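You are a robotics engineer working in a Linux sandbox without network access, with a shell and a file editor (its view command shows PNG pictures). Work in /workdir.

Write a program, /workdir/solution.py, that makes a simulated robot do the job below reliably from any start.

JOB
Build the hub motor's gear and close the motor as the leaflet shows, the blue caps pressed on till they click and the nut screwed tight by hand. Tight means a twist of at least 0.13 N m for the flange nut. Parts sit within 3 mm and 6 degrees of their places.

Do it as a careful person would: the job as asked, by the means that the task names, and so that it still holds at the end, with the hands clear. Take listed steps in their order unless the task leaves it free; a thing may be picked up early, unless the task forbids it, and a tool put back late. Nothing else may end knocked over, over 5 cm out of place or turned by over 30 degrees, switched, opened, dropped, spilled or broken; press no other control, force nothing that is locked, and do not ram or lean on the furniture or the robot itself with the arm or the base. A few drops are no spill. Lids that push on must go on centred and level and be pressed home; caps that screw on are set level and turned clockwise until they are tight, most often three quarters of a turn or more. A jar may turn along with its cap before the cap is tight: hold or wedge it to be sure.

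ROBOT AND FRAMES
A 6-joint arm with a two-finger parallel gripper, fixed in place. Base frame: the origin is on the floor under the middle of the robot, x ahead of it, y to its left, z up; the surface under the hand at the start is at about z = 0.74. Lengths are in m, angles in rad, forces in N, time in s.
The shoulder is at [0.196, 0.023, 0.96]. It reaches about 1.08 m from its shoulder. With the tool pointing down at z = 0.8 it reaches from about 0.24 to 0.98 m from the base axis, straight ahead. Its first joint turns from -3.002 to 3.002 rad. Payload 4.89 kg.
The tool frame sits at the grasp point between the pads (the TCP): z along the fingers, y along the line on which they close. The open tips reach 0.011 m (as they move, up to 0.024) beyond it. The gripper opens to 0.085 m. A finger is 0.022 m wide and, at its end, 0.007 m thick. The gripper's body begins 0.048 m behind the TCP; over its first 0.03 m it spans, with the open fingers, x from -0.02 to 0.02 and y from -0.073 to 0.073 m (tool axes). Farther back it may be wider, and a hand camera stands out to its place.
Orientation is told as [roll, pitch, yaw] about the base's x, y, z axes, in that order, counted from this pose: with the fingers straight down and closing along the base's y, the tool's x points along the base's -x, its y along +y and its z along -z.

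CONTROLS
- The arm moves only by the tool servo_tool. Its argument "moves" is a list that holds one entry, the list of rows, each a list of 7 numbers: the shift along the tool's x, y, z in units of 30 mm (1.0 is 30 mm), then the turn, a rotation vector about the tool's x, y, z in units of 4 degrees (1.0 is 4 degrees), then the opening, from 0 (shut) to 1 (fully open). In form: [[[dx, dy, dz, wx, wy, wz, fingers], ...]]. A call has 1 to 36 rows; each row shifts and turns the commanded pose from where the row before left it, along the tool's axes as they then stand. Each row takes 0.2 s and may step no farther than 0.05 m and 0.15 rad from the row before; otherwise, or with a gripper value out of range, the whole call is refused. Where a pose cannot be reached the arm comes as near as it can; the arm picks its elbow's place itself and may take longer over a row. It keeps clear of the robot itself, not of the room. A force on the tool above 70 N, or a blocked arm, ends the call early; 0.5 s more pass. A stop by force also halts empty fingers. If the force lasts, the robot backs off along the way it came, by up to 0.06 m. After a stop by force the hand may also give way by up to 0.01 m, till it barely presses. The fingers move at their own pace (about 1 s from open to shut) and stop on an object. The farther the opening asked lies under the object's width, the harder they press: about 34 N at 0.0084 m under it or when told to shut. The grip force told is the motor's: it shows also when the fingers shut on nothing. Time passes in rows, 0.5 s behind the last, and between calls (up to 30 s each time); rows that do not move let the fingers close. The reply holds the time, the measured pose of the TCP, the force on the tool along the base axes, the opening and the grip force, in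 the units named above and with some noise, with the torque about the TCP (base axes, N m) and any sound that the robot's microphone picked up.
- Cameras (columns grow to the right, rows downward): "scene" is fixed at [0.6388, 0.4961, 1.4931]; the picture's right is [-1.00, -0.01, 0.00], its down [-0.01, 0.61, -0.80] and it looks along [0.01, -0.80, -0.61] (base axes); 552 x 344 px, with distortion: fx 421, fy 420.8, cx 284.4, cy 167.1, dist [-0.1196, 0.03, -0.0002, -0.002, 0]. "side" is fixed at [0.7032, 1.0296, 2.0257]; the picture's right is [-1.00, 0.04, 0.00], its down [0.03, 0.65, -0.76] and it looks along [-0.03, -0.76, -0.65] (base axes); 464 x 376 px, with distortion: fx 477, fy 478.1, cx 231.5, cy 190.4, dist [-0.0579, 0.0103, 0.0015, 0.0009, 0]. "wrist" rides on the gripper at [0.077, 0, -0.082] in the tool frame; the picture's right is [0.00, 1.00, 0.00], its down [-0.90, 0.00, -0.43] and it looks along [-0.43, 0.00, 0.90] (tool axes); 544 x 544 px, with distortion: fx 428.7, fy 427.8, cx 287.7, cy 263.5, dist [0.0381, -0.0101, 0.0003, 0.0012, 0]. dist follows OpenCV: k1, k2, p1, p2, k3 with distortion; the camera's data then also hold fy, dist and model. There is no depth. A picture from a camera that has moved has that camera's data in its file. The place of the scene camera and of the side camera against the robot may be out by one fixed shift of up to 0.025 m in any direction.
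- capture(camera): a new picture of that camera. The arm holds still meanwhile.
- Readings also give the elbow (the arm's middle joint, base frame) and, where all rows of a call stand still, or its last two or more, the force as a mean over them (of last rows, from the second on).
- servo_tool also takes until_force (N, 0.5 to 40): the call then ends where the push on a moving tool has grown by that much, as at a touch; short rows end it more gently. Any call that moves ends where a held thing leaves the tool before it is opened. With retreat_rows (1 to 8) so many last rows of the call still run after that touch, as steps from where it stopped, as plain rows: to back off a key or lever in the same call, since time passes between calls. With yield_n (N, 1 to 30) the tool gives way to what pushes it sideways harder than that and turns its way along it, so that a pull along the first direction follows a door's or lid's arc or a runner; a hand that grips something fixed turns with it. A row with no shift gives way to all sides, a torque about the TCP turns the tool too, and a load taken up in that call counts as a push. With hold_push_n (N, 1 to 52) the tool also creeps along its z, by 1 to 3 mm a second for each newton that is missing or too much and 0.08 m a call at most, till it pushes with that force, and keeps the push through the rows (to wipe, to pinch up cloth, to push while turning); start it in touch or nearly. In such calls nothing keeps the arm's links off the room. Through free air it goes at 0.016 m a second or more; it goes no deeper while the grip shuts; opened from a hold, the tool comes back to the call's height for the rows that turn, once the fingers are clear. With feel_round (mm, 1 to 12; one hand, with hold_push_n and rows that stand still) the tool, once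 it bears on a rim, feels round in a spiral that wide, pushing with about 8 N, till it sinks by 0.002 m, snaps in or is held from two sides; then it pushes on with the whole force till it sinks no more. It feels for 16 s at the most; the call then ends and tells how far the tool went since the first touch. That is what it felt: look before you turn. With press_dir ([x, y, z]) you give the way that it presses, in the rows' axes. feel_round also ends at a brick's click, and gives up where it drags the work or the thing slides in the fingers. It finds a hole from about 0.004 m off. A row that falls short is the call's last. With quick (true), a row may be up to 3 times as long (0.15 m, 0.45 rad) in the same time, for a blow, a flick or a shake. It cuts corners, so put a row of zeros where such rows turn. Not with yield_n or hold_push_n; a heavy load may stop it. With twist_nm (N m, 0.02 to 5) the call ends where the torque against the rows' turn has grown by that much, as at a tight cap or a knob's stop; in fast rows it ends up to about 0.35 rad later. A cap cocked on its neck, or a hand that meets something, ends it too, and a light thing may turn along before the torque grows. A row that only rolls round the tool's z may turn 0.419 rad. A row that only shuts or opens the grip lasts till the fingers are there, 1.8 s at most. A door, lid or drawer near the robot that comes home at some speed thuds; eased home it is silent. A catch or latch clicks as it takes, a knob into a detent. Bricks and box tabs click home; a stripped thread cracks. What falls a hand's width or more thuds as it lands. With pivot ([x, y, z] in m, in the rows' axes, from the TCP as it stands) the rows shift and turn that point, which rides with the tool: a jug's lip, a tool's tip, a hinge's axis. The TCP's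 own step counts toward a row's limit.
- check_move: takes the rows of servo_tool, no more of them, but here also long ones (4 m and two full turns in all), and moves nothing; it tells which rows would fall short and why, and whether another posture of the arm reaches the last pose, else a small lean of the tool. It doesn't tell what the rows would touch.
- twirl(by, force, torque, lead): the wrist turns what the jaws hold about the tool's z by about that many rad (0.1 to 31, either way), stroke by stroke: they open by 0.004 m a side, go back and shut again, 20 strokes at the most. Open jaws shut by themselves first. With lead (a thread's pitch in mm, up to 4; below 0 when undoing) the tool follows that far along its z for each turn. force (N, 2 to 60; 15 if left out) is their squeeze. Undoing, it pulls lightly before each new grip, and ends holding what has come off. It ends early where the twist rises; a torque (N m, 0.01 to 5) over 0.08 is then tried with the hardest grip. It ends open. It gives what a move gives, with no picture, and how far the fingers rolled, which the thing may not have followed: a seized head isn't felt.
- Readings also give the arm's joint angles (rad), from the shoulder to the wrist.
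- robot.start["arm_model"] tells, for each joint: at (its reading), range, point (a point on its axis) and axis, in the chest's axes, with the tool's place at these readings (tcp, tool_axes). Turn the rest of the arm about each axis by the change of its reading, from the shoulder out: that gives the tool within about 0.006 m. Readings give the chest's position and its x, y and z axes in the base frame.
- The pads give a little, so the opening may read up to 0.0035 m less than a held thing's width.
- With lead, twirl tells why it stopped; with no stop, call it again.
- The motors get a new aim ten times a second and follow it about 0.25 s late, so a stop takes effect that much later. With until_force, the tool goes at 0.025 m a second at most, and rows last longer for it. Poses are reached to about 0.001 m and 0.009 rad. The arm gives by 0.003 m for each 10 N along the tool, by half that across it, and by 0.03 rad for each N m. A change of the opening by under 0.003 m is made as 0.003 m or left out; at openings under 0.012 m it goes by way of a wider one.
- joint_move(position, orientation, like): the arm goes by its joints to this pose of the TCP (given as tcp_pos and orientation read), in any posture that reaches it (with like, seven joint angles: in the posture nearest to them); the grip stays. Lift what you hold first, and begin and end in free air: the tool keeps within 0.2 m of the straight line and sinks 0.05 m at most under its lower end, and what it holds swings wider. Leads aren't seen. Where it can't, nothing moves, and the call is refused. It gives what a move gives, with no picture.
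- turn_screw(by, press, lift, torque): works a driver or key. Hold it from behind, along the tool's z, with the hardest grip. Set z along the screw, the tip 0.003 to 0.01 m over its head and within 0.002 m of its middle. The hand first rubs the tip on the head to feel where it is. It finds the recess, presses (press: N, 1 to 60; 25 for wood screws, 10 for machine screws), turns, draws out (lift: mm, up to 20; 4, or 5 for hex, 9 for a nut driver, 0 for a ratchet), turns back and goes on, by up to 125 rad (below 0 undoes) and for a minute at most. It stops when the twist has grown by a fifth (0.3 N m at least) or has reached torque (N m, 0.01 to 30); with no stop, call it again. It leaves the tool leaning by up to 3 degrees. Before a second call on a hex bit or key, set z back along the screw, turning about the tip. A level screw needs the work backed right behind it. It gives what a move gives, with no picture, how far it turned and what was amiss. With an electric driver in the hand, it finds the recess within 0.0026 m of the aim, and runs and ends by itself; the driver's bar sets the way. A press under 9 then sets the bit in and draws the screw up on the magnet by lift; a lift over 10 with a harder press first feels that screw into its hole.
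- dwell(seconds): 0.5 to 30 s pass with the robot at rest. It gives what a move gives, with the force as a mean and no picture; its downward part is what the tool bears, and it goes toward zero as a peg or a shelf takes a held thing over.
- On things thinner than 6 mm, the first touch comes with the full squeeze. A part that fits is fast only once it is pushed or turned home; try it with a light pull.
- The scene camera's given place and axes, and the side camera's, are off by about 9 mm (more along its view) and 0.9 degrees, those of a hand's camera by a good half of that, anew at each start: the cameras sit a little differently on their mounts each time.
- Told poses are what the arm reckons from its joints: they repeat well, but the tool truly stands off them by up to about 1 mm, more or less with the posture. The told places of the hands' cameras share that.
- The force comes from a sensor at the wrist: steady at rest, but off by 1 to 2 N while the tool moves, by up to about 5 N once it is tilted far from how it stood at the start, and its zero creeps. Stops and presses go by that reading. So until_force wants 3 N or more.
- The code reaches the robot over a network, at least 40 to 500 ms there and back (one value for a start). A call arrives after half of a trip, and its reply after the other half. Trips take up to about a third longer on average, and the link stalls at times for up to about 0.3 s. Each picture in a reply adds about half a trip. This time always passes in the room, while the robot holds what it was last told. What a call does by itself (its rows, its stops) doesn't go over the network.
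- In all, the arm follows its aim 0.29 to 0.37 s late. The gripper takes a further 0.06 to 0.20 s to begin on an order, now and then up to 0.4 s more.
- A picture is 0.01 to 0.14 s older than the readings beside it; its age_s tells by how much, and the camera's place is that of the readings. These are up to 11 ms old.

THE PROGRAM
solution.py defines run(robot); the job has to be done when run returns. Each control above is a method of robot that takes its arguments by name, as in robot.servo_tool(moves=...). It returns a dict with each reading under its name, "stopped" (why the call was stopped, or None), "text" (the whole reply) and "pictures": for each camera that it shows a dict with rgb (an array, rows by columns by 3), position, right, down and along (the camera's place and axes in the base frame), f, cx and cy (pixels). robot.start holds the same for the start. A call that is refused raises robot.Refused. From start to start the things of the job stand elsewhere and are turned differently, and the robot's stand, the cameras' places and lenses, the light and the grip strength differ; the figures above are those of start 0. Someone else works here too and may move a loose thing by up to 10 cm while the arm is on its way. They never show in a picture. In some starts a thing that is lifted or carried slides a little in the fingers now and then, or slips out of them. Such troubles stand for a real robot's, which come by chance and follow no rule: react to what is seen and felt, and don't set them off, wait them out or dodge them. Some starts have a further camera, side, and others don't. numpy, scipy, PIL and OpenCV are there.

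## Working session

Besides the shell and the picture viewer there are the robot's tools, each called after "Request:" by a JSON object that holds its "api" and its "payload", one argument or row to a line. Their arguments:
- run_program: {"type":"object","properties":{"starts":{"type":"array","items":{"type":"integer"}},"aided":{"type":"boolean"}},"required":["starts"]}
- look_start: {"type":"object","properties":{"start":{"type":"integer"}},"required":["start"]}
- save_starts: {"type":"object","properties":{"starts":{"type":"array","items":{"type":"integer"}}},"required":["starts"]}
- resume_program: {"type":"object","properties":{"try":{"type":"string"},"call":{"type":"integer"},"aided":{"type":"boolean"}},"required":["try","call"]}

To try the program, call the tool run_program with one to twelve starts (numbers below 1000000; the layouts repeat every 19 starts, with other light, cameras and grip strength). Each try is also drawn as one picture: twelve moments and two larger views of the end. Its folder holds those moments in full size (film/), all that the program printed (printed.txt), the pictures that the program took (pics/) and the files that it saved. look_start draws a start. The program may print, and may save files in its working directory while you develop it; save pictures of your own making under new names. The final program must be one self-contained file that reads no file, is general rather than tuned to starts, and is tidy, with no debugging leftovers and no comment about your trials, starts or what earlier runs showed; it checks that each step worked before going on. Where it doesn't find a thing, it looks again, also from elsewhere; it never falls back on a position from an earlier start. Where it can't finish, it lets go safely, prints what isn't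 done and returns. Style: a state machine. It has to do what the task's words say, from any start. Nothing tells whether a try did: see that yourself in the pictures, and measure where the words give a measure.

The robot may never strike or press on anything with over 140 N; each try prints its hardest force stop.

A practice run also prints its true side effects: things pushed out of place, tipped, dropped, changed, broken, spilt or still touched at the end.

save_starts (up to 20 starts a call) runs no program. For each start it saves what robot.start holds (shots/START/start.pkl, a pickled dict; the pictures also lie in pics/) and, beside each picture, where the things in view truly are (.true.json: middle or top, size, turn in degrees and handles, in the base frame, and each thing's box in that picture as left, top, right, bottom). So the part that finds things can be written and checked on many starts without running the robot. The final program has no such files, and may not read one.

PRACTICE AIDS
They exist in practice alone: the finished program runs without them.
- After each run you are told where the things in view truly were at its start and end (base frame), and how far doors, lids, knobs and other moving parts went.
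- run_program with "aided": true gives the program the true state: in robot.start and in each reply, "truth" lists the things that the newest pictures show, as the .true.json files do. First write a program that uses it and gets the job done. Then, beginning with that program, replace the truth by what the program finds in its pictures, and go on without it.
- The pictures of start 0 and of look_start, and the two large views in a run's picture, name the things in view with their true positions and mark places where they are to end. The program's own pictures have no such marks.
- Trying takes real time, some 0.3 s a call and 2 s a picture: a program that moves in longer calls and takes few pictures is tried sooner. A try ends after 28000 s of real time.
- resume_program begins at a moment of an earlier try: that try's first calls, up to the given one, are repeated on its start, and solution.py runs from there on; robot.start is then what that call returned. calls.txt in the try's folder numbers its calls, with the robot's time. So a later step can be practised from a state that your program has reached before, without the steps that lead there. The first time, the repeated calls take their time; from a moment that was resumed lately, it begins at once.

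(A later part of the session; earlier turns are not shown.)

Request:
{"api": "run_program", "payload": {
  "starts": [38,43,50]
}}

```text
start 38: the program crashed; ended at 131 s after 55 calls; force stops 0; side effects: hm carrier is still touched; picture: runs/015_start38/film.png
truly, at the start (base frame, m): planet carrier middle [0.828, -0.262, 0.754], turned -133.0 degrees; sun gear middle [0.778, -0.194, 0.751], turned -133.0 degrees; planet gear middle [0.918, -0.157, 0.746], turned -8.0 degrees; planet gear middle [0.837, -0.106, 0.746], turned 93.0 degrees; planet gear middle [0.979, -0.183, 0.746], turned -134.0 degrees; ring gear middle [0.53, -0.396, 0.746], turned -105.0 degrees; motor cover middle [0.453, -0.585, 0.763], turned 96.0 degrees; axle spacer middle [0.536, -0.203, 0.746], turned -176.0 degrees; pin cap middle [0.74, -0.049, 0.745], turned 153.0 degrees; pin cap middle [0.625, -0.114, 0.745], turned -104.0 degrees; pin cap middle [0.756, -0.147, 0.745], turned 61.0 degrees; flange nut middle [0.583, -0.296, 0.747], turned -107.0 degrees
truly, at the end (base frame, m): planet carrier middle [0.691, -0.338, 0.821], turned -135.0 degrees; sun gear middle [0.778, -0.194, 0.751], turned -133.0 degrees; planet gear middle [0.918, -0.157, 0.746], turned -8.0 degrees; planet gear middle [0.837, -0.106, 0.746], turned 93.0 degrees; planet gear middle [0.979, -0.183, 0.746], turned -134.0 degrees; ring gear middle [0.53, -0.396, 0.746], turned -105.0 degrees; motor cover middle [0.453, -0.585, 0.763], turned 96.0 degrees; axle spacer middle [0.536, -0.203, 0.746], turned -176.0 degrees; pin cap middle [0.74, -0.049, 0.745], turned 153.0 degrees; pin cap middle [0.625, -0.114, 0.745], turned -104.0 degrees; pin cap middle [0.756, -0.147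, 0.745], turned 61.0 degrees; flange nut middle [0.583, -0.296, 0.747], turned -107.0 degrees; hub motor leaflet middle [0.843, -0.514, 0.873], turned -137.0 degrees
motor [ 0.6867 -0.3322  0.7398] mount [ 0.0028 -0.0015 -0.0059  0.0061 -0.0008  0.0044] 0.23 [-45.2 -45.2]
leaflet (array([ 0.93853831, -0.30468601]), array([ 0.62659985, -0.5866335 ]))
parts 12
planet carrier hover [0.  0.1 0. ] 0.47 room 0.025 True -0.74 0.0
  grip [27.9  0.  27.4] [ 0.6 -1.  -0. ] 0.38 0.0199
  above [ 0.5 -0.  -0. ] 0.31 0.007 0.0199
  entry [0.54 0.13] short 2.5 [-0.1, -0.2, -1.7] Traceback (most recent call last):
  File "<frozen runpy>", line 203, in _run_module_as_main
  File "<frozen runpy>", line 88, in _run_code
  File "solution.py", line 1265, in run
    Job(robot).run()
    ~~~~~~~~~~~~~~^^
  File "solution.py", line 886, in run
    state = state()
  File "solution.py", line 1170, in insert
    print("felt", arm.told[-200:])  # DEV
                  ^^^^^^^^
AttributeError: 'Arm' object has no attribute 'told'

start 43: the program crashed; ended at 199 s after 99 calls; force stops 0; side effects: hm planet1 is still touched; picture: runs/015_start43/film.png
truly, at the start (base frame, m): planet carrier middle [0.846, -0.201, 0.754], turned 101.0 degrees; sun gear middle [0.622, -0.106, 0.751], turned 161.0 degrees; planet gear middle [0.729, -0.143, 0.746], turned 154.0 degrees; planet gear middle [0.716, 0.036, 0.746], turned -77.0 degrees; planet gear middle [0.871, 0.052, 0.746], turned -52.0 degrees; ring gear middle [0.4, -0.333, 0.746], turned -38.0 degrees; motor cover middle [0.355, -0.526, 0.763], turned 136.0 degrees; axle spacer middle [0.483, -0.133, 0.746], turned -52.0 degrees; pin cap middle [0.545, -0.129, 0.745], turned 154.0 degrees; pin cap middle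 [0.556, 0.041, 0.745], turned -174.0 degrees; pin cap middle [0.744, 0.091, 0.745], turned 120.0 degrees; flange nut middle [0.238, -0.376, 0.747], turned -174.0 degrees
truly, at the end (base frame, m): planet carrier middle [0.572, -0.228, 0.82], turned 105.0 degrees; sun gear middle [0.58, -0.226, 0.826], turned -102.0 degrees; planet gear middle [0.601, -0.246, 0.821], turned 123.0 degrees; planet gear middle [0.716, 0.036, 0.746], turned -77.0 degrees; planet gear middle [0.871, 0.052, 0.746], turned -52.0 degrees; ring gear middle [0.4, -0.333, 0.746], turned -38.0 degrees; motor cover middle [0.355, -0.526, 0.763], turned 136.0 degrees; axle spacer middle [0.483, -0.133, 0.746], turned -52.0 degrees; pin cap middle [0.545, -0.129, 0.745], turned 154.0 degrees; pin cap middle [0.556, 0.041, 0.745], turned -174.0 degrees; pin cap middle [0.744, 0.091, 0.745], turned 120.0 degrees; flange nut middle [0.238, -0.376, 0.747], turned -174.0 degrees; hub motor leaflet middle [0.711, -0.497, 0.873], turned -140.0 degrees
motor [ 0.5798 -0.2264  0.7397] mount [ 0.0053 -0.0002 -0.0037 -0.0041  0.0037 -0.0062] 0.16 [-45. -45.]
leaflet (array([ 0.81065164, -0.29254498]), array([ 0.48891791, -0.56322525]))
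parts 12
planet carrier hover [2.4 0.7 0. ] 0.46 room 0.044 True -0.86 0.0
  grip [28.   0.  27.6] [ 1.3  0.5 -0. ] 0.34 0.0201
  above [ 0.1 -0.1 -0. ] 0.36 0.0 0.0201
  entry [ 0.75 -0.13] short 0.4 [-0.2, 0.7, -1.4] 
  seated [-0.56 -0.89] 0.57 True -0.004 pin [-1.   -0.89] 0.83 pin [-1.28 -0.89] 0.77 pin [-0.5  -1.06] 0.89 
sun gear hover [-0.2  0.4  0. ] 0.87 room 0.013 True -2.09 0.0
  grip [ 0.2  0.  38.3] [ 1.2  0.1 -0. ] 0.97 0.019
  above [ 0.4  0.  -0. ] 0.4 -0.0 0.019
  entry [-0.15 -0.14] short 0.4 [0.2, 0.4, 1.2] 
  seated [ 0.06 -0.38] 0.45 True 0.785 pin [-0.78 -0.17] 0.86 pin [-0.89 -0.44] 0.8 pin [-0.44 -0.56] 0.89 
planet gear 1 hover [0.1 1.2 0. ] 0.85 room 0.03 True -0.26 0.0
  grip [-0.6 -0.  26.4] [0.7 0.1 0. ] 0.9 0.034
  above [ 0.4  0.  -0. ] 0.84 -0.0 0.034
  entry [-0.23  0.53] short 18.2 [-0.3, 0.5, 0.6] Traceback (most recent call last):
  File "<frozen runpy>", line 203, in _run_module_as_main
  File "<frozen runpy>", line 88, in _run_code
  File "solution.py", line 1265, in run
    Job(robot).run()
    ~~~~~~~~~~~~~~^^
  File "solution.py", line 886, in run
    state = state()
  File "solution.py", line 1170, in insert
    print("felt", arm.told[-200:])  # DEV
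                  ^^^^^^^^
AttributeError: 'Arm' object has no attribute 'told'

start 50: the program crashed; ended at 224 s after 123 calls; force stops 0; side effects: hm planet2 is still touched; picture: runs/015_start50/film.png
truly, at the start (base frame, m): planet carrier middle [0.879, -0.203, 0.754], turned -46.0 degrees; sun gear middle [0.72, -0.149, 0.751], turned 98.0 degrees; planet gear middle [0.735, -0.222, 0.746], turned 48.0 degrees; planet gear middle [0.897, -0.042, 0.746], turned 80.0 degrees; planet gear middle [0.954, -0.091, 0.746], turned -61.0 degrees; ring gear middle [0.505, -0.473, 0.746], turned 130.0 degrees; motor cover middle [0.287, -0.522, 0.763], turned -101.0 degrees; axle spacer middle [0.455, -0.642, 0.746], turned -170.0 degrees; pin cap middle [0.559, -0.255, 0.745], turned -112.0 degrees; pin cap middle [0.692, -0.089, 0.745], turned 24.0 degrees; pin cap middle [0.646, -0.067, 0.745], turned 95.0 degrees; flange nut middle [0.404, -0.335, 0.747], turned 176.0 degrees
truly, at the end (base frame, m): planet carrier middle [0.656, -0.302, 0.82], turned -135.0 degrees; sun gear middle [0.65, -0.297, 0.826], turned 88.0 degrees; planet gear middle [0.672, -0.317, 0.821], turned 129.0 degrees; planet gear middle [0.657, -0.268, 0.821], turned -25.0 degrees; planet gear middle [0.954, -0.091, 0.746], turned -61.0 degrees; ring gear middle [0.505, -0.473, 0.746], turned 130.0 degrees; motor cover middle [0.287, -0.522, 0.763], turned -101.0 degrees; axle spacer middle [0.455, -0.642, 0.746], turned -170.0 degrees; pin cap middle [0.559, -0.255, 0.745], turned -112.0 degrees; pin cap middle [0.692, -0.089, 0.745], turned 24.0 degrees; pin cap middle [0.646, -0.067, 0.745], turned 95.0 degrees; flange nut middle [0.404, -0.335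, 0.747], turned 176.0 degrees; hub motor leaflet middle [0.832, -0.554, 0.873], turned -139.0 degrees
motor [ 0.6512 -0.2967  0.7395] mount [ 0.0057 -0.001   0.0018 -0.0017  0.0007 -0.0002] 0.14 [-45. -45.]
leaflet (array([ 0.92916143, -0.34690973]), array([ 0.61219102, -0.62408114]))
parts 12
planet carrier hover [ 1.5 -0.6  0. ] 0.49 room 0.084 True 0.76 0.0
  grip [26.9 -0.  27.1] [-0.3 -0.4 -0. ] 0.42 0.02
  above [-0.5 -0.6 -0. ] 0.39 -0.011 0.02
  entry [ 0.22 -0.42] short 0.5 [-2.1, 1.4, 1.8] 
  seated [-0.22 -0.33] 0.53 True -0.004 pin [-0.78 -0.56] 0.77 pin [-0.72 -0.44] 0.82 pin [-0.28 -0.28] 0.87 
sun gear hover [0.7 0.3 0. ] 0.59 room 0.026 True -0.26 0.0
  grip [ 0.3 -0.  37.7] [-0.3 -0.6 -0. ] 0.75 0.0195
  above [-0.3 -0.2  0. ] 0.48 0.0 0.0195
  entry [ 0.3  -0.52] short 0.2 [-0.3, 0.4, 1.2] 
  seated [ 0.38 -0.32] 0.36 True 0.785 pin [-0.33 -0.17] 0.76 pin [-0.33 -0.28] 0.8 pin [ 0.06 -0.39] 0.89 
planet gear 1 hover [ 0.6 -0.4  0. ] 0.98 room 0.012 True -2.23 0.0
  grip [-0.5  0.  26.5] [-0.5 -0.7 -0. ] 0.99 0.0341
  above [-0.3 -0.4 -0. ] 0.83 -0.0 0.0341
  entry [-0.5  -0.39] short 0.3 [0.1, -0.1, 0.9] 
  seated [1.21 0.76] 0.83 True 0.785 pin [ 0.44 -0.39] 0.68 pin [ 0.56 -0.5 ] 0.87 pin [ 0.39 -0.28] 0.89 
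planet gear 2 hover [-0.2  0.4  0. ] 0.89 room 0.031 True -0.0 0.0
  grip [-0.7 -0.  26.3] [-0.1 -0.6  0. ] 0.95 0.0335
  above [-0.1 -0.3 -0. ] 0.99 -0.0 0.0335
  entry [0.94 0.64] short 17.9 [-0.1, 0.0, 0.3] Traceback (most recent call last):
  File "<frozen runpy>", line 203, in _run_module_as_main
  File "<frozen runpy>", line 88, in _run_code
  File "solution.py", line 1265, in run
    Job(robot).run()
    ~~~~~~~~~~~~~~^^
  File "solution.py", line 886, in run
    state = state()
  File "solution.py", line 1170, in insert
    print("felt", arm.told[-200:])  # DEV
                  ^^^^^^^^
AttributeError: 'Arm' object has no attribute 'told'
```

```bash
cd /workdir && cat build.sh && wc -l src/* && cat src/a_base.py
```

```text
#!/bin/sh
cd /workdir
if [ "$1" = final ]; then cat src/[a-e]_*.py | grep -v '# DEV$' > solution.py; else cat src/[a-e]_*.py $1 > solution.py; fi
python3 -c "import ast;ast.parse(open('solution.py').read())" && wc -l solution.py
  281 src/a_base.py
  235 src/b_parts.py
  139 src/c_arm.py
  155 src/d_bench.py
  455 src/e_job.py
 1265 total
"""Builds the hub motor's planetary gear and closes the motor.

The order is the leaflet's: carrier, sun, three planets, three caps, ring, cover,
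spacer, nut. The hand camera is calibrated on the motor's twelve winding dots.
Lengths are in metres, angles in radians, heights count from the bench top.
"""
import itertools
import math
from collections import Counter
from dataclasses import dataclass, field

import cv2
import numpy as np
from scipy import ndimage, optimize
from scipy.spatial.transform import Rotation

TAU = 2 * math.pi

# The robot.
NOMINAL_BENCH = 0.74
FULL_OPENING = 0.085
AIM_STEP = 0.001
FINGERS_DOWN = np.diag([-1.0, 1.0, -1.0])
FIRST_AXIS = np.array([0.06, 0.0])
SHOULDER_HEIGHT = 0.96
ARM_LENGTH = 0.80
WRIST_TO_TCP = 0.242
WRIST_ASIDE = 0.133
WRIST_AHEAD = 0.1
FINGER_HALF_WIDTH = 0.011
CAMERA_IN_TOOL = np.array([0.077, 0.0, -0.082])
CAMERA_LEAN = math.radians(25.5)

# The motor on its stand.
PLATE_HALF = 0.085
PLATE_TOP = 0.016
BOLT_RADIUS = 0.1054
FLOOR = 0.0658
DOT_CIRCLE = 0.036
DOT_RADIUS = 0.0037
RIM_TOP = 0.0748
AXLE_TOP = 0.149
PIN_CIRCLE = 0.030
PIN_TOP = 0.0948
MOTOR_OUTLINE = ((0.077, RIM_TOP), (0.061, 0.104), (0.018, 0.122), (0.012, AXLE_TOP))   # radius, top

# The leaflet.
LEAFLET_WIDTH = 0.42
LEAFLET_TOP = 0.267
LEAFLET_LEAN = 0.135
LEAFLET_DEPTH = 0.195


def unit(angle):
    return np.array([math.cos(angle), math.sin(angle)])


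def wrap(angle, period=TAU):
    return (angle + period / 2) % period - period / 2


def bearing(vector):
    return math.atan2(vector[1], vector[0])


def distance(a, b):
    """Between two places, as seen from above."""
    return math.hypot(a[0] - b[0], a[1] - b[1])


def at_height(xy, z):
    return np.array([xy[0], xy[1], z], float)


def attitude(yaw, pitch=0.0, roll=0.0):
    """The tool's axes in the base frame; a negative pitch points the fingers ahead."""
    return Rotation.from_euler("xyz", [roll, pitch, yaw]).as_matrix() @ FINGERS_DOWN


def tip_length(opening):
    """How far the fingertips reach beyond the TCP."""
    return float(np.interp(opening, [0, 0.012, 0.021, 0.038, 0.059, 0.085],
                           [0.0242, 0.0246, 0.0244, 0.023, 0.0193, 0.011]))


def finger_sections(opening):
    """Cross-sections of a finger in the tool frame: z, inner y, outer y and half the width."""
    half = opening / 2
    knuckle = 0.063 + 0.12 * opening
    above_tip = np.array([0.0, 0.017, 0.020, 0.038, 0.046, 0.056, 0.086, 0.100])
    inner = [half, half, half, half, half, 0.6 * half, 0.0, 0.0]
    outer = [*(half + np.array([0.0075, 0.0075, 0.015, 0.019, 0.031, 0.034])), knuckle, knuckle]
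    width = [0.011, 0.011, 0.011, 0.0135, 0.0195, 0.0195, 0.0195, 0.0195]
    return np.c_[tip_length(opening) - above_tip, inner, outer, width]


# ---------------------------------------------------------------- pictures

class View:
    """A picture with its camera; `mount` corrects the told place and axes of the camera."""

    def __init__(self, picture, mount=(0.0,) * 6):
        self.picture = picture
        self.rgb = picture["rgb"]
        told = np.array([picture[key] for key in ("right", "down", "along")], float)
        self.origin = np.array(picture["position"], float) + np.array(mount[:3]) @ told
        self.axes = Rotation.from_rotvec(mount[3:]).as_matrix() @ told
        self.focal = np.array([picture["f"], picture.get("fy", picture["f"])], float)
        self.middle = np.array([picture["cx"], picture["cy"]], float)
        self.lens = np.array(picture.get("dist", np.zeros(5)), float)
        self.clear = np.ones(self.rgb.shape[:2], np.uint8)

    def project(self, points):
        local = (np.asarray(points, float) - self.origin) @ self.axes.T
        depth = np.maximum(local[..., 2], 1e-3)
        x, y = np.clip(local[..., 0] / depth, -1.3, 1.3), np.clip(local[..., 1] / depth, -1.3, 1.3)
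        k1, k2, p1, p2, k3 = self.lens
        r2 = x * x + y * y
        gain = 1 + r2 * (k1 + r2 * (k2 + r2 * k3))
        bent = np.stack([x * gain + 2 * p1 * x * y + p2 * (r2 + 2 * x * x),
                         y * gain + 2 * p2 * x * y + p1 * (r2 + 2 * y * y)], -1)
        return bent * self.focal + self.middle

    def rays(self, pixels):
        flat = (np.asarray(pixels, float).reshape(-1, 1, 2) - self.middle) / self.focal
        flat = cv2.undistortPoints(flat, np.eye(3), self.lens).reshape(-1, 2)
        return np.c_[flat, np.ones(len(flat))] @ self.axes

    def on_plane(self, pixels, z):
        rays = self.rays(pixels)
        return (self.origin + rays * ((z - self.origin[2]) / rays[:, 2:]))[:, :2]

    def hide(self, corners):
        """Leaves out what lies behind the convex body with these corners."""
        hull = cv2.convexHull(np.round(self.project(corners)).astype(np.int32))
        cv2.fillConvexPoly(self.clear, hull, 0)

    def sample(self, points):
        """Colours at a 2-d array of points, and which of the points are in plain view."""
        pixels = self.project(points).astype(np.float32)
        colours = cv2.remap(self.rgb.astype(np.float32), pixels, None, cv2.INTER_LINEAR,
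                            borderMode=cv2.BORDER_REPLICATE)
        return colours, cv2.remap(self.clear, pixels, None, cv2.INTER_NEAREST) > 0

    def plan(self, centre, z, half, cell):
        """The level plane at height z, seen from above: colours, seen cells and their places."""
        steps = np.arange(-round(half / cell), round(half / cell) + 1) * cell
        x, y = np.meshgrid(centre[0] + steps, centre[1] + steps)
        points = np.dstack([x, y, np.full_like(x, z)])
        return (*self.sample(points), points[..., :2])

    def around(self, centre, z, radii, count=180):
        """Colours on level circles, one row for each radius, and the angles of the columns."""
        angles = np.arange(count) * TAU / count
        a, r = np.meshgrid(angles, radii)
        points = np.dstack([centre[0] + r * np.cos(a), centre[1] + r * np.sin(a), np.full_like(a, z)])
        return (*self.sample(points), angles)


def chroma(colours):
    """Colours without their brightness; the darkest ones fade to neutral."""
    return (colours + 6) / (colours.sum(-1, keepdims=True) + 18)


def redness(colours):
    c = chroma(colours)
    return c[..., 0] - c[..., 2]


def correlate(image, kernel):
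    return cv2.filter2D(image.astype(np.float32), -1, kernel.astype(np.float32),
                        borderType=cv2.BORDER_CONSTANT)


def polar_cells(half, cell):
    steps = np.arange(-round(half / cell), round(half / cell) + 1) * cell
    x, y = np.meshgrid(steps, steps)
    return np.hypot(x, y), np.arctan2(y, x)


def harmonic(values, angles, order):
    """Phase of the peaks, and strength, of a pattern that repeats `order` times in a turn."""
    wave = np.mean((values - values.mean()) * np.exp(1j * order * angles))
    return np.angle(wave) / order, abs(wave)


def largest_patch(mask):
    labels, count = ndimage.label(mask)
    return labels == 1 + np.argmax(np.bincount(labels.ravel())[1:]) if count else mask > 0


def find_mat(view):
    """Middle of the largest even, dull blue-green patch in front of the robot, or None."""
    cell = 0.005
    colours, seen, places = view.plan((0.6, 0.0), NOMINAL_BENCH, 1.0, cell)
    c = chroma(cv2.GaussianBlur(colours, (0, 0), 1.0))
    near = seen & (np.linalg.norm(places, axis=-1) < 1.2) & (places[..., 0] > 0.05)
    if not near.any():
        return None
    dull = near & (colours[..., 2] < 0.75 * np.percentile(colours[near], 98))
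    bands = [dull & (abs(c[..., 1] - c[..., 0] - cool) < 0.016) for cool in np.arange(0.025, 0.11, 0.008)]
    mat = max((largest_patch(ndimage.binary_opening(band, np.ones((3, 3)))) for band in bands), key=np.sum)
    if mat.sum() * cell ** 2 < 0.05:
        return None
    return np.array(cv2.minAreaRect(places[mat].astype(np.float32))[0])


def find_dot_circle(view, near, bench, half):
    """Middle and turn of the circle of twelve orange dots on the motor's floor."""
    cell = 0.001
    colours, seen, places = view.plan(near, bench + FLOOR, half, cell)
    radius, angle = polar_cells(0.045, cell)
    band = np.exp(-0.5 * ((radius - DOT_CIRCLE) / 0.0025) ** 2)
    band /= band.sum()
    red = redness(colours) * seen
    wave = correlate(red, band * np.cos(12 * angle)) + 1j * correlate(red, band * np.sin(12 * angle))
    best = np.unravel_index(np.argmax(abs(wave)), wave.shape)
    return (places[best], np.angle(wave[best]) / 12) if abs(wave[best]) > 0.03 else None


def dot_places(centre, z, turn):
    angles = turn + np.arange(12) * TAU / 12
    return np.c_[centre[0] + DOT_CIRCLE * np.cos(angles), centre[1] + DOT_CIRCLE * np.sin(angles),
                 np.full(12, z)]


def measure_dots(view, centre, z, turn):
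    """Numbers and pixels of the dots that show whole."""
    numbers, pixels = [], []
    cell = 0.00025
    for number, place in enumerate(dot_places(centre, z, turn)):
        colours, seen, places = view.plan(place, z, 0.0075, cell)
        red = cv2.GaussianBlur(redness(colours), (0, 0), 1.5)
        low, high = np.percentile(red, [30, 93])
        if not seen.all() or high - low < 0.1:
            continue
        cells = places[largest_patch(red > (low + high) / 2)]
        spread = 2 * np.sqrt(np.linalg.eigvalsh(np.cov(cells.T))) / DOT_RADIUS
        if 0.8 < spread[0] and spread[1] < 1.25 and spread[0] > 0.88 * spread[1]:
            numbers.append(number)
            pixels.append(view.project(at_height(cells.mean(0), z)))
    return np.array(numbers, int), np.array(pixels).reshape(-1, 2)


def calibrate(pictures, centre, bench, turn):
    """Fits the motor's place and the camera's mount; gives (x, y, z, turn), mount and misfit."""
    sightings = []
    for picture in pictures:
        view = View(picture)
        circle = find_dot_circle(view, centre, bench, 0.08)
        if circle:
            numbers, pixels = measure_dots(view, circle[0], bench + FLOOR,
                                           turn + wrap(circle[1] - turn, TAU / 12))
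            if len(numbers) >= 5:
                sightings.append((picture, numbers, pixels))
    if len(sightings) < 6:
        return None

    def misfit(x):
        dots = dot_places(x[:2], x[2], x[3])
        errors = [(View(picture, x[4:]).project(dots[numbers]) - pixels).ravel()
                  for picture, numbers, pixels in sightings]
        return np.concatenate(errors + [x[4:7] / 0.02, x[7:] / 0.03])

    fit = optimize.least_squares(misfit, np.r_[centre, bench + FLOOR, turn, np.zeros(6)],
                                 loss="soft_l1", f_scale=0.4, x_scale=0.01)
    return fit.x[:4], fit.x[4:], float(np.sqrt(np.mean(fit.fun ** 2)))


def find_notches(view, centre, bench):
    """Direction of one of the rim's three notches, and of one side of the stand's plate."""
    colours, _, angles = view.around(centre, bench + RIM_TOP, np.linspace(0.048, 0.056, 5), 720)
    light = colours.sum(-1).mean(0)
    dark = light < (np.percentile(light, 8) + np.percentile(light, 35)) / 2
    notch, _ = harmonic(dark.astype(float), angles, 3)
    colours, _, angles = view.around(centre, bench + PLATE_TOP, [BOLT_RADIUS], 720)
    light = colours.sum(-1)[0]
    sides = notch + np.arange(3) * TAU / 3
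    bolts = [np.median(np.interp(side + TAU / 8 + np.arange(4) * TAU / 4, angles, light, period=TAU))
             for side in sides]
    return notch, sides[int(np.argmax(bolts))]
```

```bash
cd /workdir && cat src/b_parts.py src/c_arm.py
```

```text
# ---------------------------------------------------------------- the parts

def circle(radius, z, wall=0.0):
    """Edge points of a level circle: x, y, z, direction of the normal, depth of the wall below."""
    angles = np.linspace(0, TAU, int(np.clip(radius * 5000, 24, 120)), endpoint=False)
    return np.array([[*(radius * unit(angle)), z, angle, wall] for angle in angles])


def straight(start, end, z, count, wall=0.0):
    normal = bearing(np.subtract(end, start)) - TAU / 4
    return np.array([[*point, z, normal, wall] for point in np.linspace(start, end, count)])


def turned(edges, turn):
    c, s = unit(turn)
    return np.c_[edges[:, :2] @ np.array([[c, s], [-s, c]]), edges[:, 2:] + [0, turn, 0]]


def repeated(times, *edges):
    return np.vstack([turned(np.vstack(edges), k * TAU / times) for k in range(times)])


def is_red(colour):
    return colour[0] > 1.9 * max(colour[1], colour[2])


def is_blue(colour):
    return colour[2] > 1.45 * colour[1] and colour[2] > 2.0 * colour[0]


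def is_brass(colour):
    return colour[0] > 2.6 * colour[2] and 0.5 < colour[1] / colour[0] < 0.9


def is_grey(colour):
    return colour.max() < 1.7 * colour.min()


def outshines(bright, dark, factor):
    return bright.sum() > factor * dark.sum()


def even_tones(colours):
    return np.sqrt(colours + 4)


def blue_tones(colours):
    c = chroma(colours)
    return np.repeat(20 * np.clip(c[..., 2:] - c[..., :2].max(-1, keepdims=True), 0.02, 0.2), 3, -1)


@dataclass(frozen=True, eq=False)
class Kind:
    """A kind of part: its size, how it looks from above and how the fingers take it."""
    name: str
    radius: float
    height: float
    face: float             # height of the face that shows best
    edges: np.ndarray
    coloured: callable      # judges a function that gives the colour at a radius of that face
    clear: float            # the least score of a clear match
    width: float            # between the fingers
    tips: float             # height of the fingertips above the part's foot
    tones: callable = even_tones    # what its edges are looked for in
    period: float = 0.0     # the turn after which the outline repeats; 0 if it is round
    holds: tuple = ((0.0, 0.0),)    # where the fingers may take it: ahead of its middle, to the left
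    pitch: float = 0.0      # lean of the tool that keeps the hand off the axle


CARRIER = Kind(
    "planet carrier", radius=0.051, height=0.029, face=0.009,
    edges=np.vstack([circle(0.0063, 0.009),
                     repeated(3, straight((0.016, -0.01), (0.049, -0.01), 0.009, 14, 0.009),
                              straight((0.05, -0.008), (0.05, 0.008), 0.009, 7, 0.009),
                              straight((0.049, 0.01), (0.016, 0.01), 0.009, 14, 0.009),
                              circle(0.0036, 0.029) + [PIN_CIRCLE, 0, 0, 0, 0])]),
    coloured=lambda at: is_grey(at(0.011)),
    clear=0.38, width=0.020, tips=0.003, period=TAU / 3, holds=((0.0275, 0.0),))
SUN = Kind(
    "sun gear", radius=0.0135, height=0.022, face=0.022,
    edges=np.vstack([circle(0.0061, 0.022), circle(0.0099, 0.022)]),
    coloured=lambda at: is_brass(at(0.008)),
    clear=0.5, width=0.0196, tips=0.0135)
PLANET = Kind(
    "planet gear", radius=0.0185, height=0.012, face=0.012,
    edges=np.vstack([circle(0.004, 0.012), circle(0.0062, 0.012), circle(0.0092, 0.012)]),
    coloured=lambda at: at(0.0076)[0] > 1.3 * at(0.0076)[1] and outshines(at(0.0135), at(0.0076), 1.5),
    clear=0.6, width=0.034, tips=0.003)
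CAP = Kind(
    "pin cap", radius=0.0075, height=0.0105, face=0.0105,
    edges=circle(0.0073, 0.0105, 0.0105),
    coloured=lambda at: is_blue(at(0.004)),
    clear=0.5, width=0.0147, tips=0.003, tones=blue_tones)
RING = Kind(
    "ring gear", radius=0.056, height=0.013, face=0.013,
    edges=circle(0.0561, 0.013),
    coloured=lambda at: is_grey(at(0.052)) and outshines(at(0.052), at(0.046), 1.2),
    clear=0.55, width=0.0092, tips=0.002, holds=((0.0, 0.05135), (0.0, -0.05135)), pitch=0.35)
COVER = Kind(
    "motor cover", radius=0.061, height=0.045, face=0.027,
    edges=np.vstack([circle(0.0399, 0.027), circle(0.0435, 0.027), circle(0.006, 0.045), circle(0.0142, 0.045)]),
    coloured=lambda at: outshines(at(0.0417), at(0.034), 1.6) and outshines(at(0.0417), at(0.05), 1.6),
    clear=0.6, width=0.0357, tips=0.031)
SPACER = Kind(
    "axle spacer", radius=0.011, height=0.012, face=0.012,
    edges=np.vstack([circle(0.0061, 0.012), circle(0.011, 0.012, 0.012)]),
    coloured=lambda at: is_red(at(0.0075)) and is_red(at(0.0098)),
    clear=0.55, width=0.022, tips=0.003)
NUT = Kind(
    "flange nut", radius=0.012, height=0.014, face=0.014,
    edges=np.vstack([circle(0.006, 0.014), repeated(6, straight((0.0095, -0.0045), (0.0095, 0.0045), 0.014, 8))]),
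    coloured=lambda at: is_grey(at(0.0078)) and outshines(at(0.0078), at(0.003), 1.6),
    clear=0.7, width=0.019, tips=0.005, period=TAU / 6)
PIN = Kind(
    "pin", radius=0.0036, height=0.0, face=0.0, edges=circle(0.0036, 0.0),
    coloured=None, clear=0.6, width=0.0, tips=0.0)


@dataclass(eq=False)
class Sighting:
    kind: Kind
    place: np.ndarray       # the middle of the part's foot
    turn: float
    score: float


def edge_field(view, kind, centre, half, cell, shaded=False):
    """Edges in the plane of a part's face: the angle is twice the normal's, the size is 0 to 1."""
    face = centre + [0, 0, kind.face]
    colours, seen, places = view.plan(centre, face[2], half, cell)
    pixel = np.linalg.norm(view.origin - face) / view.focal[0]
    blur = max((1.3 if shaded else 0.9) * pixel / cell, 0.6)
    down, right = np.gradient(cv2.GaussianBlur(kind.tones(colours), (0, 0), blur), axis=(0, 1))
    slopes = (right + 1j * down) * blur
    faint = 0.08 if shaded else 0.36
    return (slopes ** 2).sum(-1) / ((abs(slopes) ** 2).sum(-1) + faint) * seen, seen, places


def outline(kind, turn, camera):
    """The edges that a camera sees, moved along its rays into the plane of the part's face."""
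    edges = turned(kind.edges, turn)
    facing = np.cos(edges[:, 3] - bearing(camera)) > 0
    z = (edges[:, 2] - facing * edges[:, 4])[:, None]
    return edges[:, :2] + (kind.face - z) / (camera[2] - z) * (camera[:2] - edges[:, :2]), edges[:, 3]


def fit_part(view, kind, near, reach, turn=None, swing=0.1, shaded=False):
    """The best match of a part's outline within `reach` of a place, at that place's height."""
    cell = 0.0005 if kind.radius > 0.03 else 0.00025
    edges, seen, places = edge_field(view, kind, near, kind.radius + reach + 0.012, cell, shaded)
    least_seen = 0.3 if shaded else 0.7

    def scores(shifts, angle):
        points, normals = outline(kind, angle, view.origin - near - [*shifts.mean(0), 0])
        cells = ((near[:2] + shifts[:, None] + points - places[0, 0]) / cell).T[::-1]
        agreement = (ndimage.map_coordinates(edges, cells, order=1).T * np.exp(-2j * normals)).real.mean(1)
        return agreement / np.maximum(ndimage.map_coordinates(seen, cells, float, order=1).mean(0), least_seen)

    if not kind.period:
        turn, swing = 0.0, 0.0
    elif turn is None:
        turn, swing = 0.0, kind.period / 2
    shift, count = np.zeros(2), 2 * math.ceil(reach / (2.5 * cell)) + 1
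    turn_count = 2 * math.ceil(swing * kind.radius / (4 * cell)) + 1
    for _ in range(3):
        steps = np.linspace(-reach, reach, count)
        shifts = shift + np.stack(np.meshgrid(steps, steps), -1).reshape(-1, 2)
        angles = turn + np.linspace(-swing, swing, turn_count)
        table = np.array([scores(shifts, angle) for angle in angles])
        i, j = np.unravel_index(np.argmax(table), table.shape)
        shift, turn = shifts[j], angles[i]
        reach, swing = 2 * reach / (count - 1), 2 * swing / max(turn_count - 1, 1)
        count, turn_count = 7, min(turn_count, 7)
    return Sighting(kind, near + [*shift, 0], float(turn), float(table[i, j]))


def has_its_colours(view, sighting):
    def colour_at(radius):
        colours, seen, _ = view.around(sighting.place, sighting.place[2] + sighting.kind.face, [radius], 48)
        return np.median(colours[seen], 0) + 1 if seen.any() else np.full(3, np.nan)

    return bool(sighting.kind.coloured(colour_at))


def find_parts(view, kind, centre, half):
    """All parts of a kind that stand at the height of `centre` and within `half` of it."""
    cell = 0.0015 if kind.radius > 0.03 else 0.001
    edges, _, places = edge_field(view, kind, centre, half + kind.radius, cell)
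    size = round(kind.radius / cell) + 1
    turns = np.arange(0, kind.period, 2 * cell / kind.radius) if kind.period else [0.0]
    scores = []
    for turn in turns:
        points = turned(kind.edges[kind.edges[:, 2] == kind.face], turn)
        columns, rows = np.round(points[:, :2] / cell).astype(int).T + size
        kernel = np.zeros((2 * size + 1, 2 * size + 1), complex)
        np.add.at(kernel, (rows, columns), np.exp(2j * points[:, 3]) / len(points))
        scores.append(correlate(edges.real, kernel.real) + correlate(edges.imag, kernel.imag))
    best, which = np.max(scores, 0), np.argmax(scores, 0)
    peaks = (best == ndimage.maximum_filter(best, size)) & (best > 0.35 * kind.clear)
    rough = [Sighting(kind, at_height(place, centre[2]), turns[k], score)
             for place, k, score in zip(places[peaks], which[peaks], best[peaks])]
    rough = sorted((s for s in rough if has_its_colours(view, s)), key=lambda s: -s.score)
    found = []
    for guess in rough[:8]:
        part = fit_part(view, kind, guess.place, 0.003, guess.turn)
        if (part.score > kind.clear and has_its_colours(view, part)
                and all(distance(part.place, other.place) > 1.7 * kind.radius for other in found)):
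            found.append(part)
    return found


def find_leaflet(view, motor, across):
    """The left and right ends of the leaflet's foot, widened by what may be out of view, or None."""
    cell = 0.002
    depth, side = np.meshgrid(np.arange(0.1, 0.5, cell), np.arange(-0.42, 0.42, cell))
    places = motor[:2] + depth[..., None] * unit(across) + side[..., None] * unit(across + TAU / 4)
    colours, seen = view.sample(np.dstack([places, np.full_like(depth, motor[2])]))
    white = cv2.GaussianBlur(colours, (0, 0), 1.0).min(-1)
    if seen.sum() < 5000:
        return None
    paper = seen & (white > 0.75 * np.percentile(white[seen], 93))
    sheet = largest_patch(ndimage.binary_closing(paper))
    if sheet.sum() * cell ** 2 < 0.005:
        return None
    hull = cv2.convexHull(places[sheet].astype(np.float32))
    corners = cv2.approxPolyDP(hull, 0.004, True)[:, 0].astype(float)
    sides = [(a, b) for a, b in zip(corners, np.roll(corners, -1, 0))
             if (b - a) @ unit(across - TAU / 4) > 0.8 * distance(a, b) > 0.12]
    if not sides:
        return None
    left, right = max(sides, key=lambda ends: distance(*ends))
    along = (right - left) * max(LEAFLET_WIDTH / distance(left, right), 1.0)
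    return right - along, left + along


# ---------------------------------------------------------------- the arm

@dataclass(frozen=True, eq=False)
class Pose:
    position: np.ndarray
    yaw: float
    pitch: float = 0.0

    @property
    def axes(self):
        return attitude(self.yaw, self.pitch)

    def shifted(self, shift):
        return Pose(self.position + shift, self.yaw, self.pitch)

    def at(self, z):
        return Pose(at_height(self.position, z), self.yaw, self.pitch)

    def towards(self, other, share):
        return Pose(self.position + share * (other.position - self.position),
                    self.yaw + share * (other.yaw - self.yaw), self.pitch + share * (other.pitch - self.pitch))

    @property
    def wrist(self):
        """Its place, how far out its first joint lies, and the direction of the arm's plane."""
        wrist = self.position - WRIST_TO_TCP * self.axes[:, 2]
        out = math.sqrt(max(distance(wrist, FIRST_AXIS) ** 2 - WRIST_ASIDE ** 2, 0.0))
        return wrist, out - WRIST_AHEAD, outwards(wrist) - math.atan2(WRIST_ASIDE, out)

    @property
    def reachable(self):
        wrist, out, plane = self.wrist
        return (out > 0.1 and math.hypot(out, wrist[2] - SHOULDER_HEIGHT) < ARM_LENGTH
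                and abs(self.yaw - plane) < 2.8)


def outwards(place):
    """The direction away from the robot's first axis."""
    return bearing(place[:2] - FIRST_AXIS)


def nearest_yaw(yaw, period, place):
    """Of the yaws that differ by whole periods, the one that keeps the camera on the robot's side."""
    return outwards(place) + wrap(yaw - outwards(place), period)


class Arm:
    """Straight moves in the base frame, and the hand camera."""

    def __init__(self, robot):
        self.robot = robot
        self.reading = robot.start
        self.asked_opening = min(robot.start["gripper_width"], FULL_OPENING)
        self.mount = np.zeros(6)
        self.clicked = False        # since this was last cleared
        camera = View(robot.start["pictures"]["wrist"])
        self.camera_axes = camera.axes @ self.axes
        self.camera_place = (camera.origin - self.position) @ self.axes

    @property
    def position(self):
        return np.array(self.reading["tcp_pos"], float)

    @property
    def axes(self):
        roll, pitch, yaw = self.reading["orientation"]
        return attitude(yaw, pitch, roll)

    @property
    def pose(self):
        """With the yaw unwrapped as the wrist joint has it."""
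        joints, (_, pitch, yaw) = self.reading["joint angles"], self.reading["orientation"]
        rough = joints[0] - joints[6]
        return Pose(self.position, rough + wrap(yaw - rough), pitch)

    @property
    def opening(self):
        return self.reading["gripper_width"]

    def row(self, shift=(0, 0, 0), turn=(0, 0, 0)):
        return [float(v) for v in (*np.divide(shift, 0.03), *np.divide(turn, math.radians(4)),
                                   self.asked_opening / FULL_OPENING)]

    def send(self, rows, **options):
        """Runs the rows; true if nothing stopped them."""
        for first in range(0, len(rows), 36):
            self.reading = self.robot.servo_tool(moves=[rows[first:first + 36]], **options)
            self.clicked |= "snap" in self.reading["text"]
            if self.reading["stopped"]:
                return False
        return True

    def rest(self, count=2, **options):
        return self.send([self.row()] * count, **options)

    def set_opening(self, opening):
        self.asked_opening = float(np.clip(opening, 0.0, FULL_OPENING))
        return self.rest(3)

    def move(self, goal, step=0.035, **options):
        """A straight line that starts and ends gently; true if nothing stopped it."""
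        start, shift = self.pose, goal.position - self.position
        first = np.array([start.yaw, start.pitch, self.reading["orientation"][0]])
        last = np.array([goal.yaw, goal.pitch, 0.0])
        count = max(np.linalg.norm(shift) / step, np.linalg.norm(last - first) / 0.125)
        pace = np.ones(max(1, math.ceil(count)))
        if len(pace) > 2:
            pace = np.r_[0.4, pace, 0.4]
        rows, axes = [], self.axes
        for share, done in zip(pace / pace.sum(), np.cumsum(pace) / pace.sum()):
            following = attitude(*(first + (last - first) * done))
            rows.append(self.row(axes.T @ shift * share, Rotation.from_matrix(axes.T @ following).as_rotvec()))
            axes = following
        return self.send(rows + [self.row()] * 2, **options)

    def lower(self, goal, force):
        """Goes to the goal by feel; true if something was touched on the way."""
        return not self.move(goal, step=0.005, until_force=force)

    def sink(self, depth, force, aside=(0.0, 0.0)):
        """Goes down by feel, and aside by whole steps of the arm's aim; true if something was touched."""
        shift = self.axes.T @ [*(AIM_STEP * np.round(np.divide(aside, AIM_STEP))), -depth]
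        count = max(math.ceil(abs(depth) / 0.005), 1)
        return not self.send([self.row(shift / count)] * count + [self.row()] * 2, until_force=force)

    def look(self):
        """A picture from the hand, without the fingers; it also knows where the tool stood."""
        picture = self.robot.capture(camera="wrist")["pictures"]["wrist"]
        told, view = View(picture), View(picture, self.mount)
        view.tool_axes = told.axes.T @ self.camera_axes
        view.tool_place = told.origin - view.tool_axes @ self.camera_place
        sections = finger_sections(self.opening)[:6]
        for side in (-1, 1):
            for piece in zip(sections, sections[1:]):
                corners = [[x, side * y, z] for z, *ys, half in piece for y in ys for x in (-half, half)]
                view.hide(view.tool_place + corners @ view.tool_axes.T)
        return view
```

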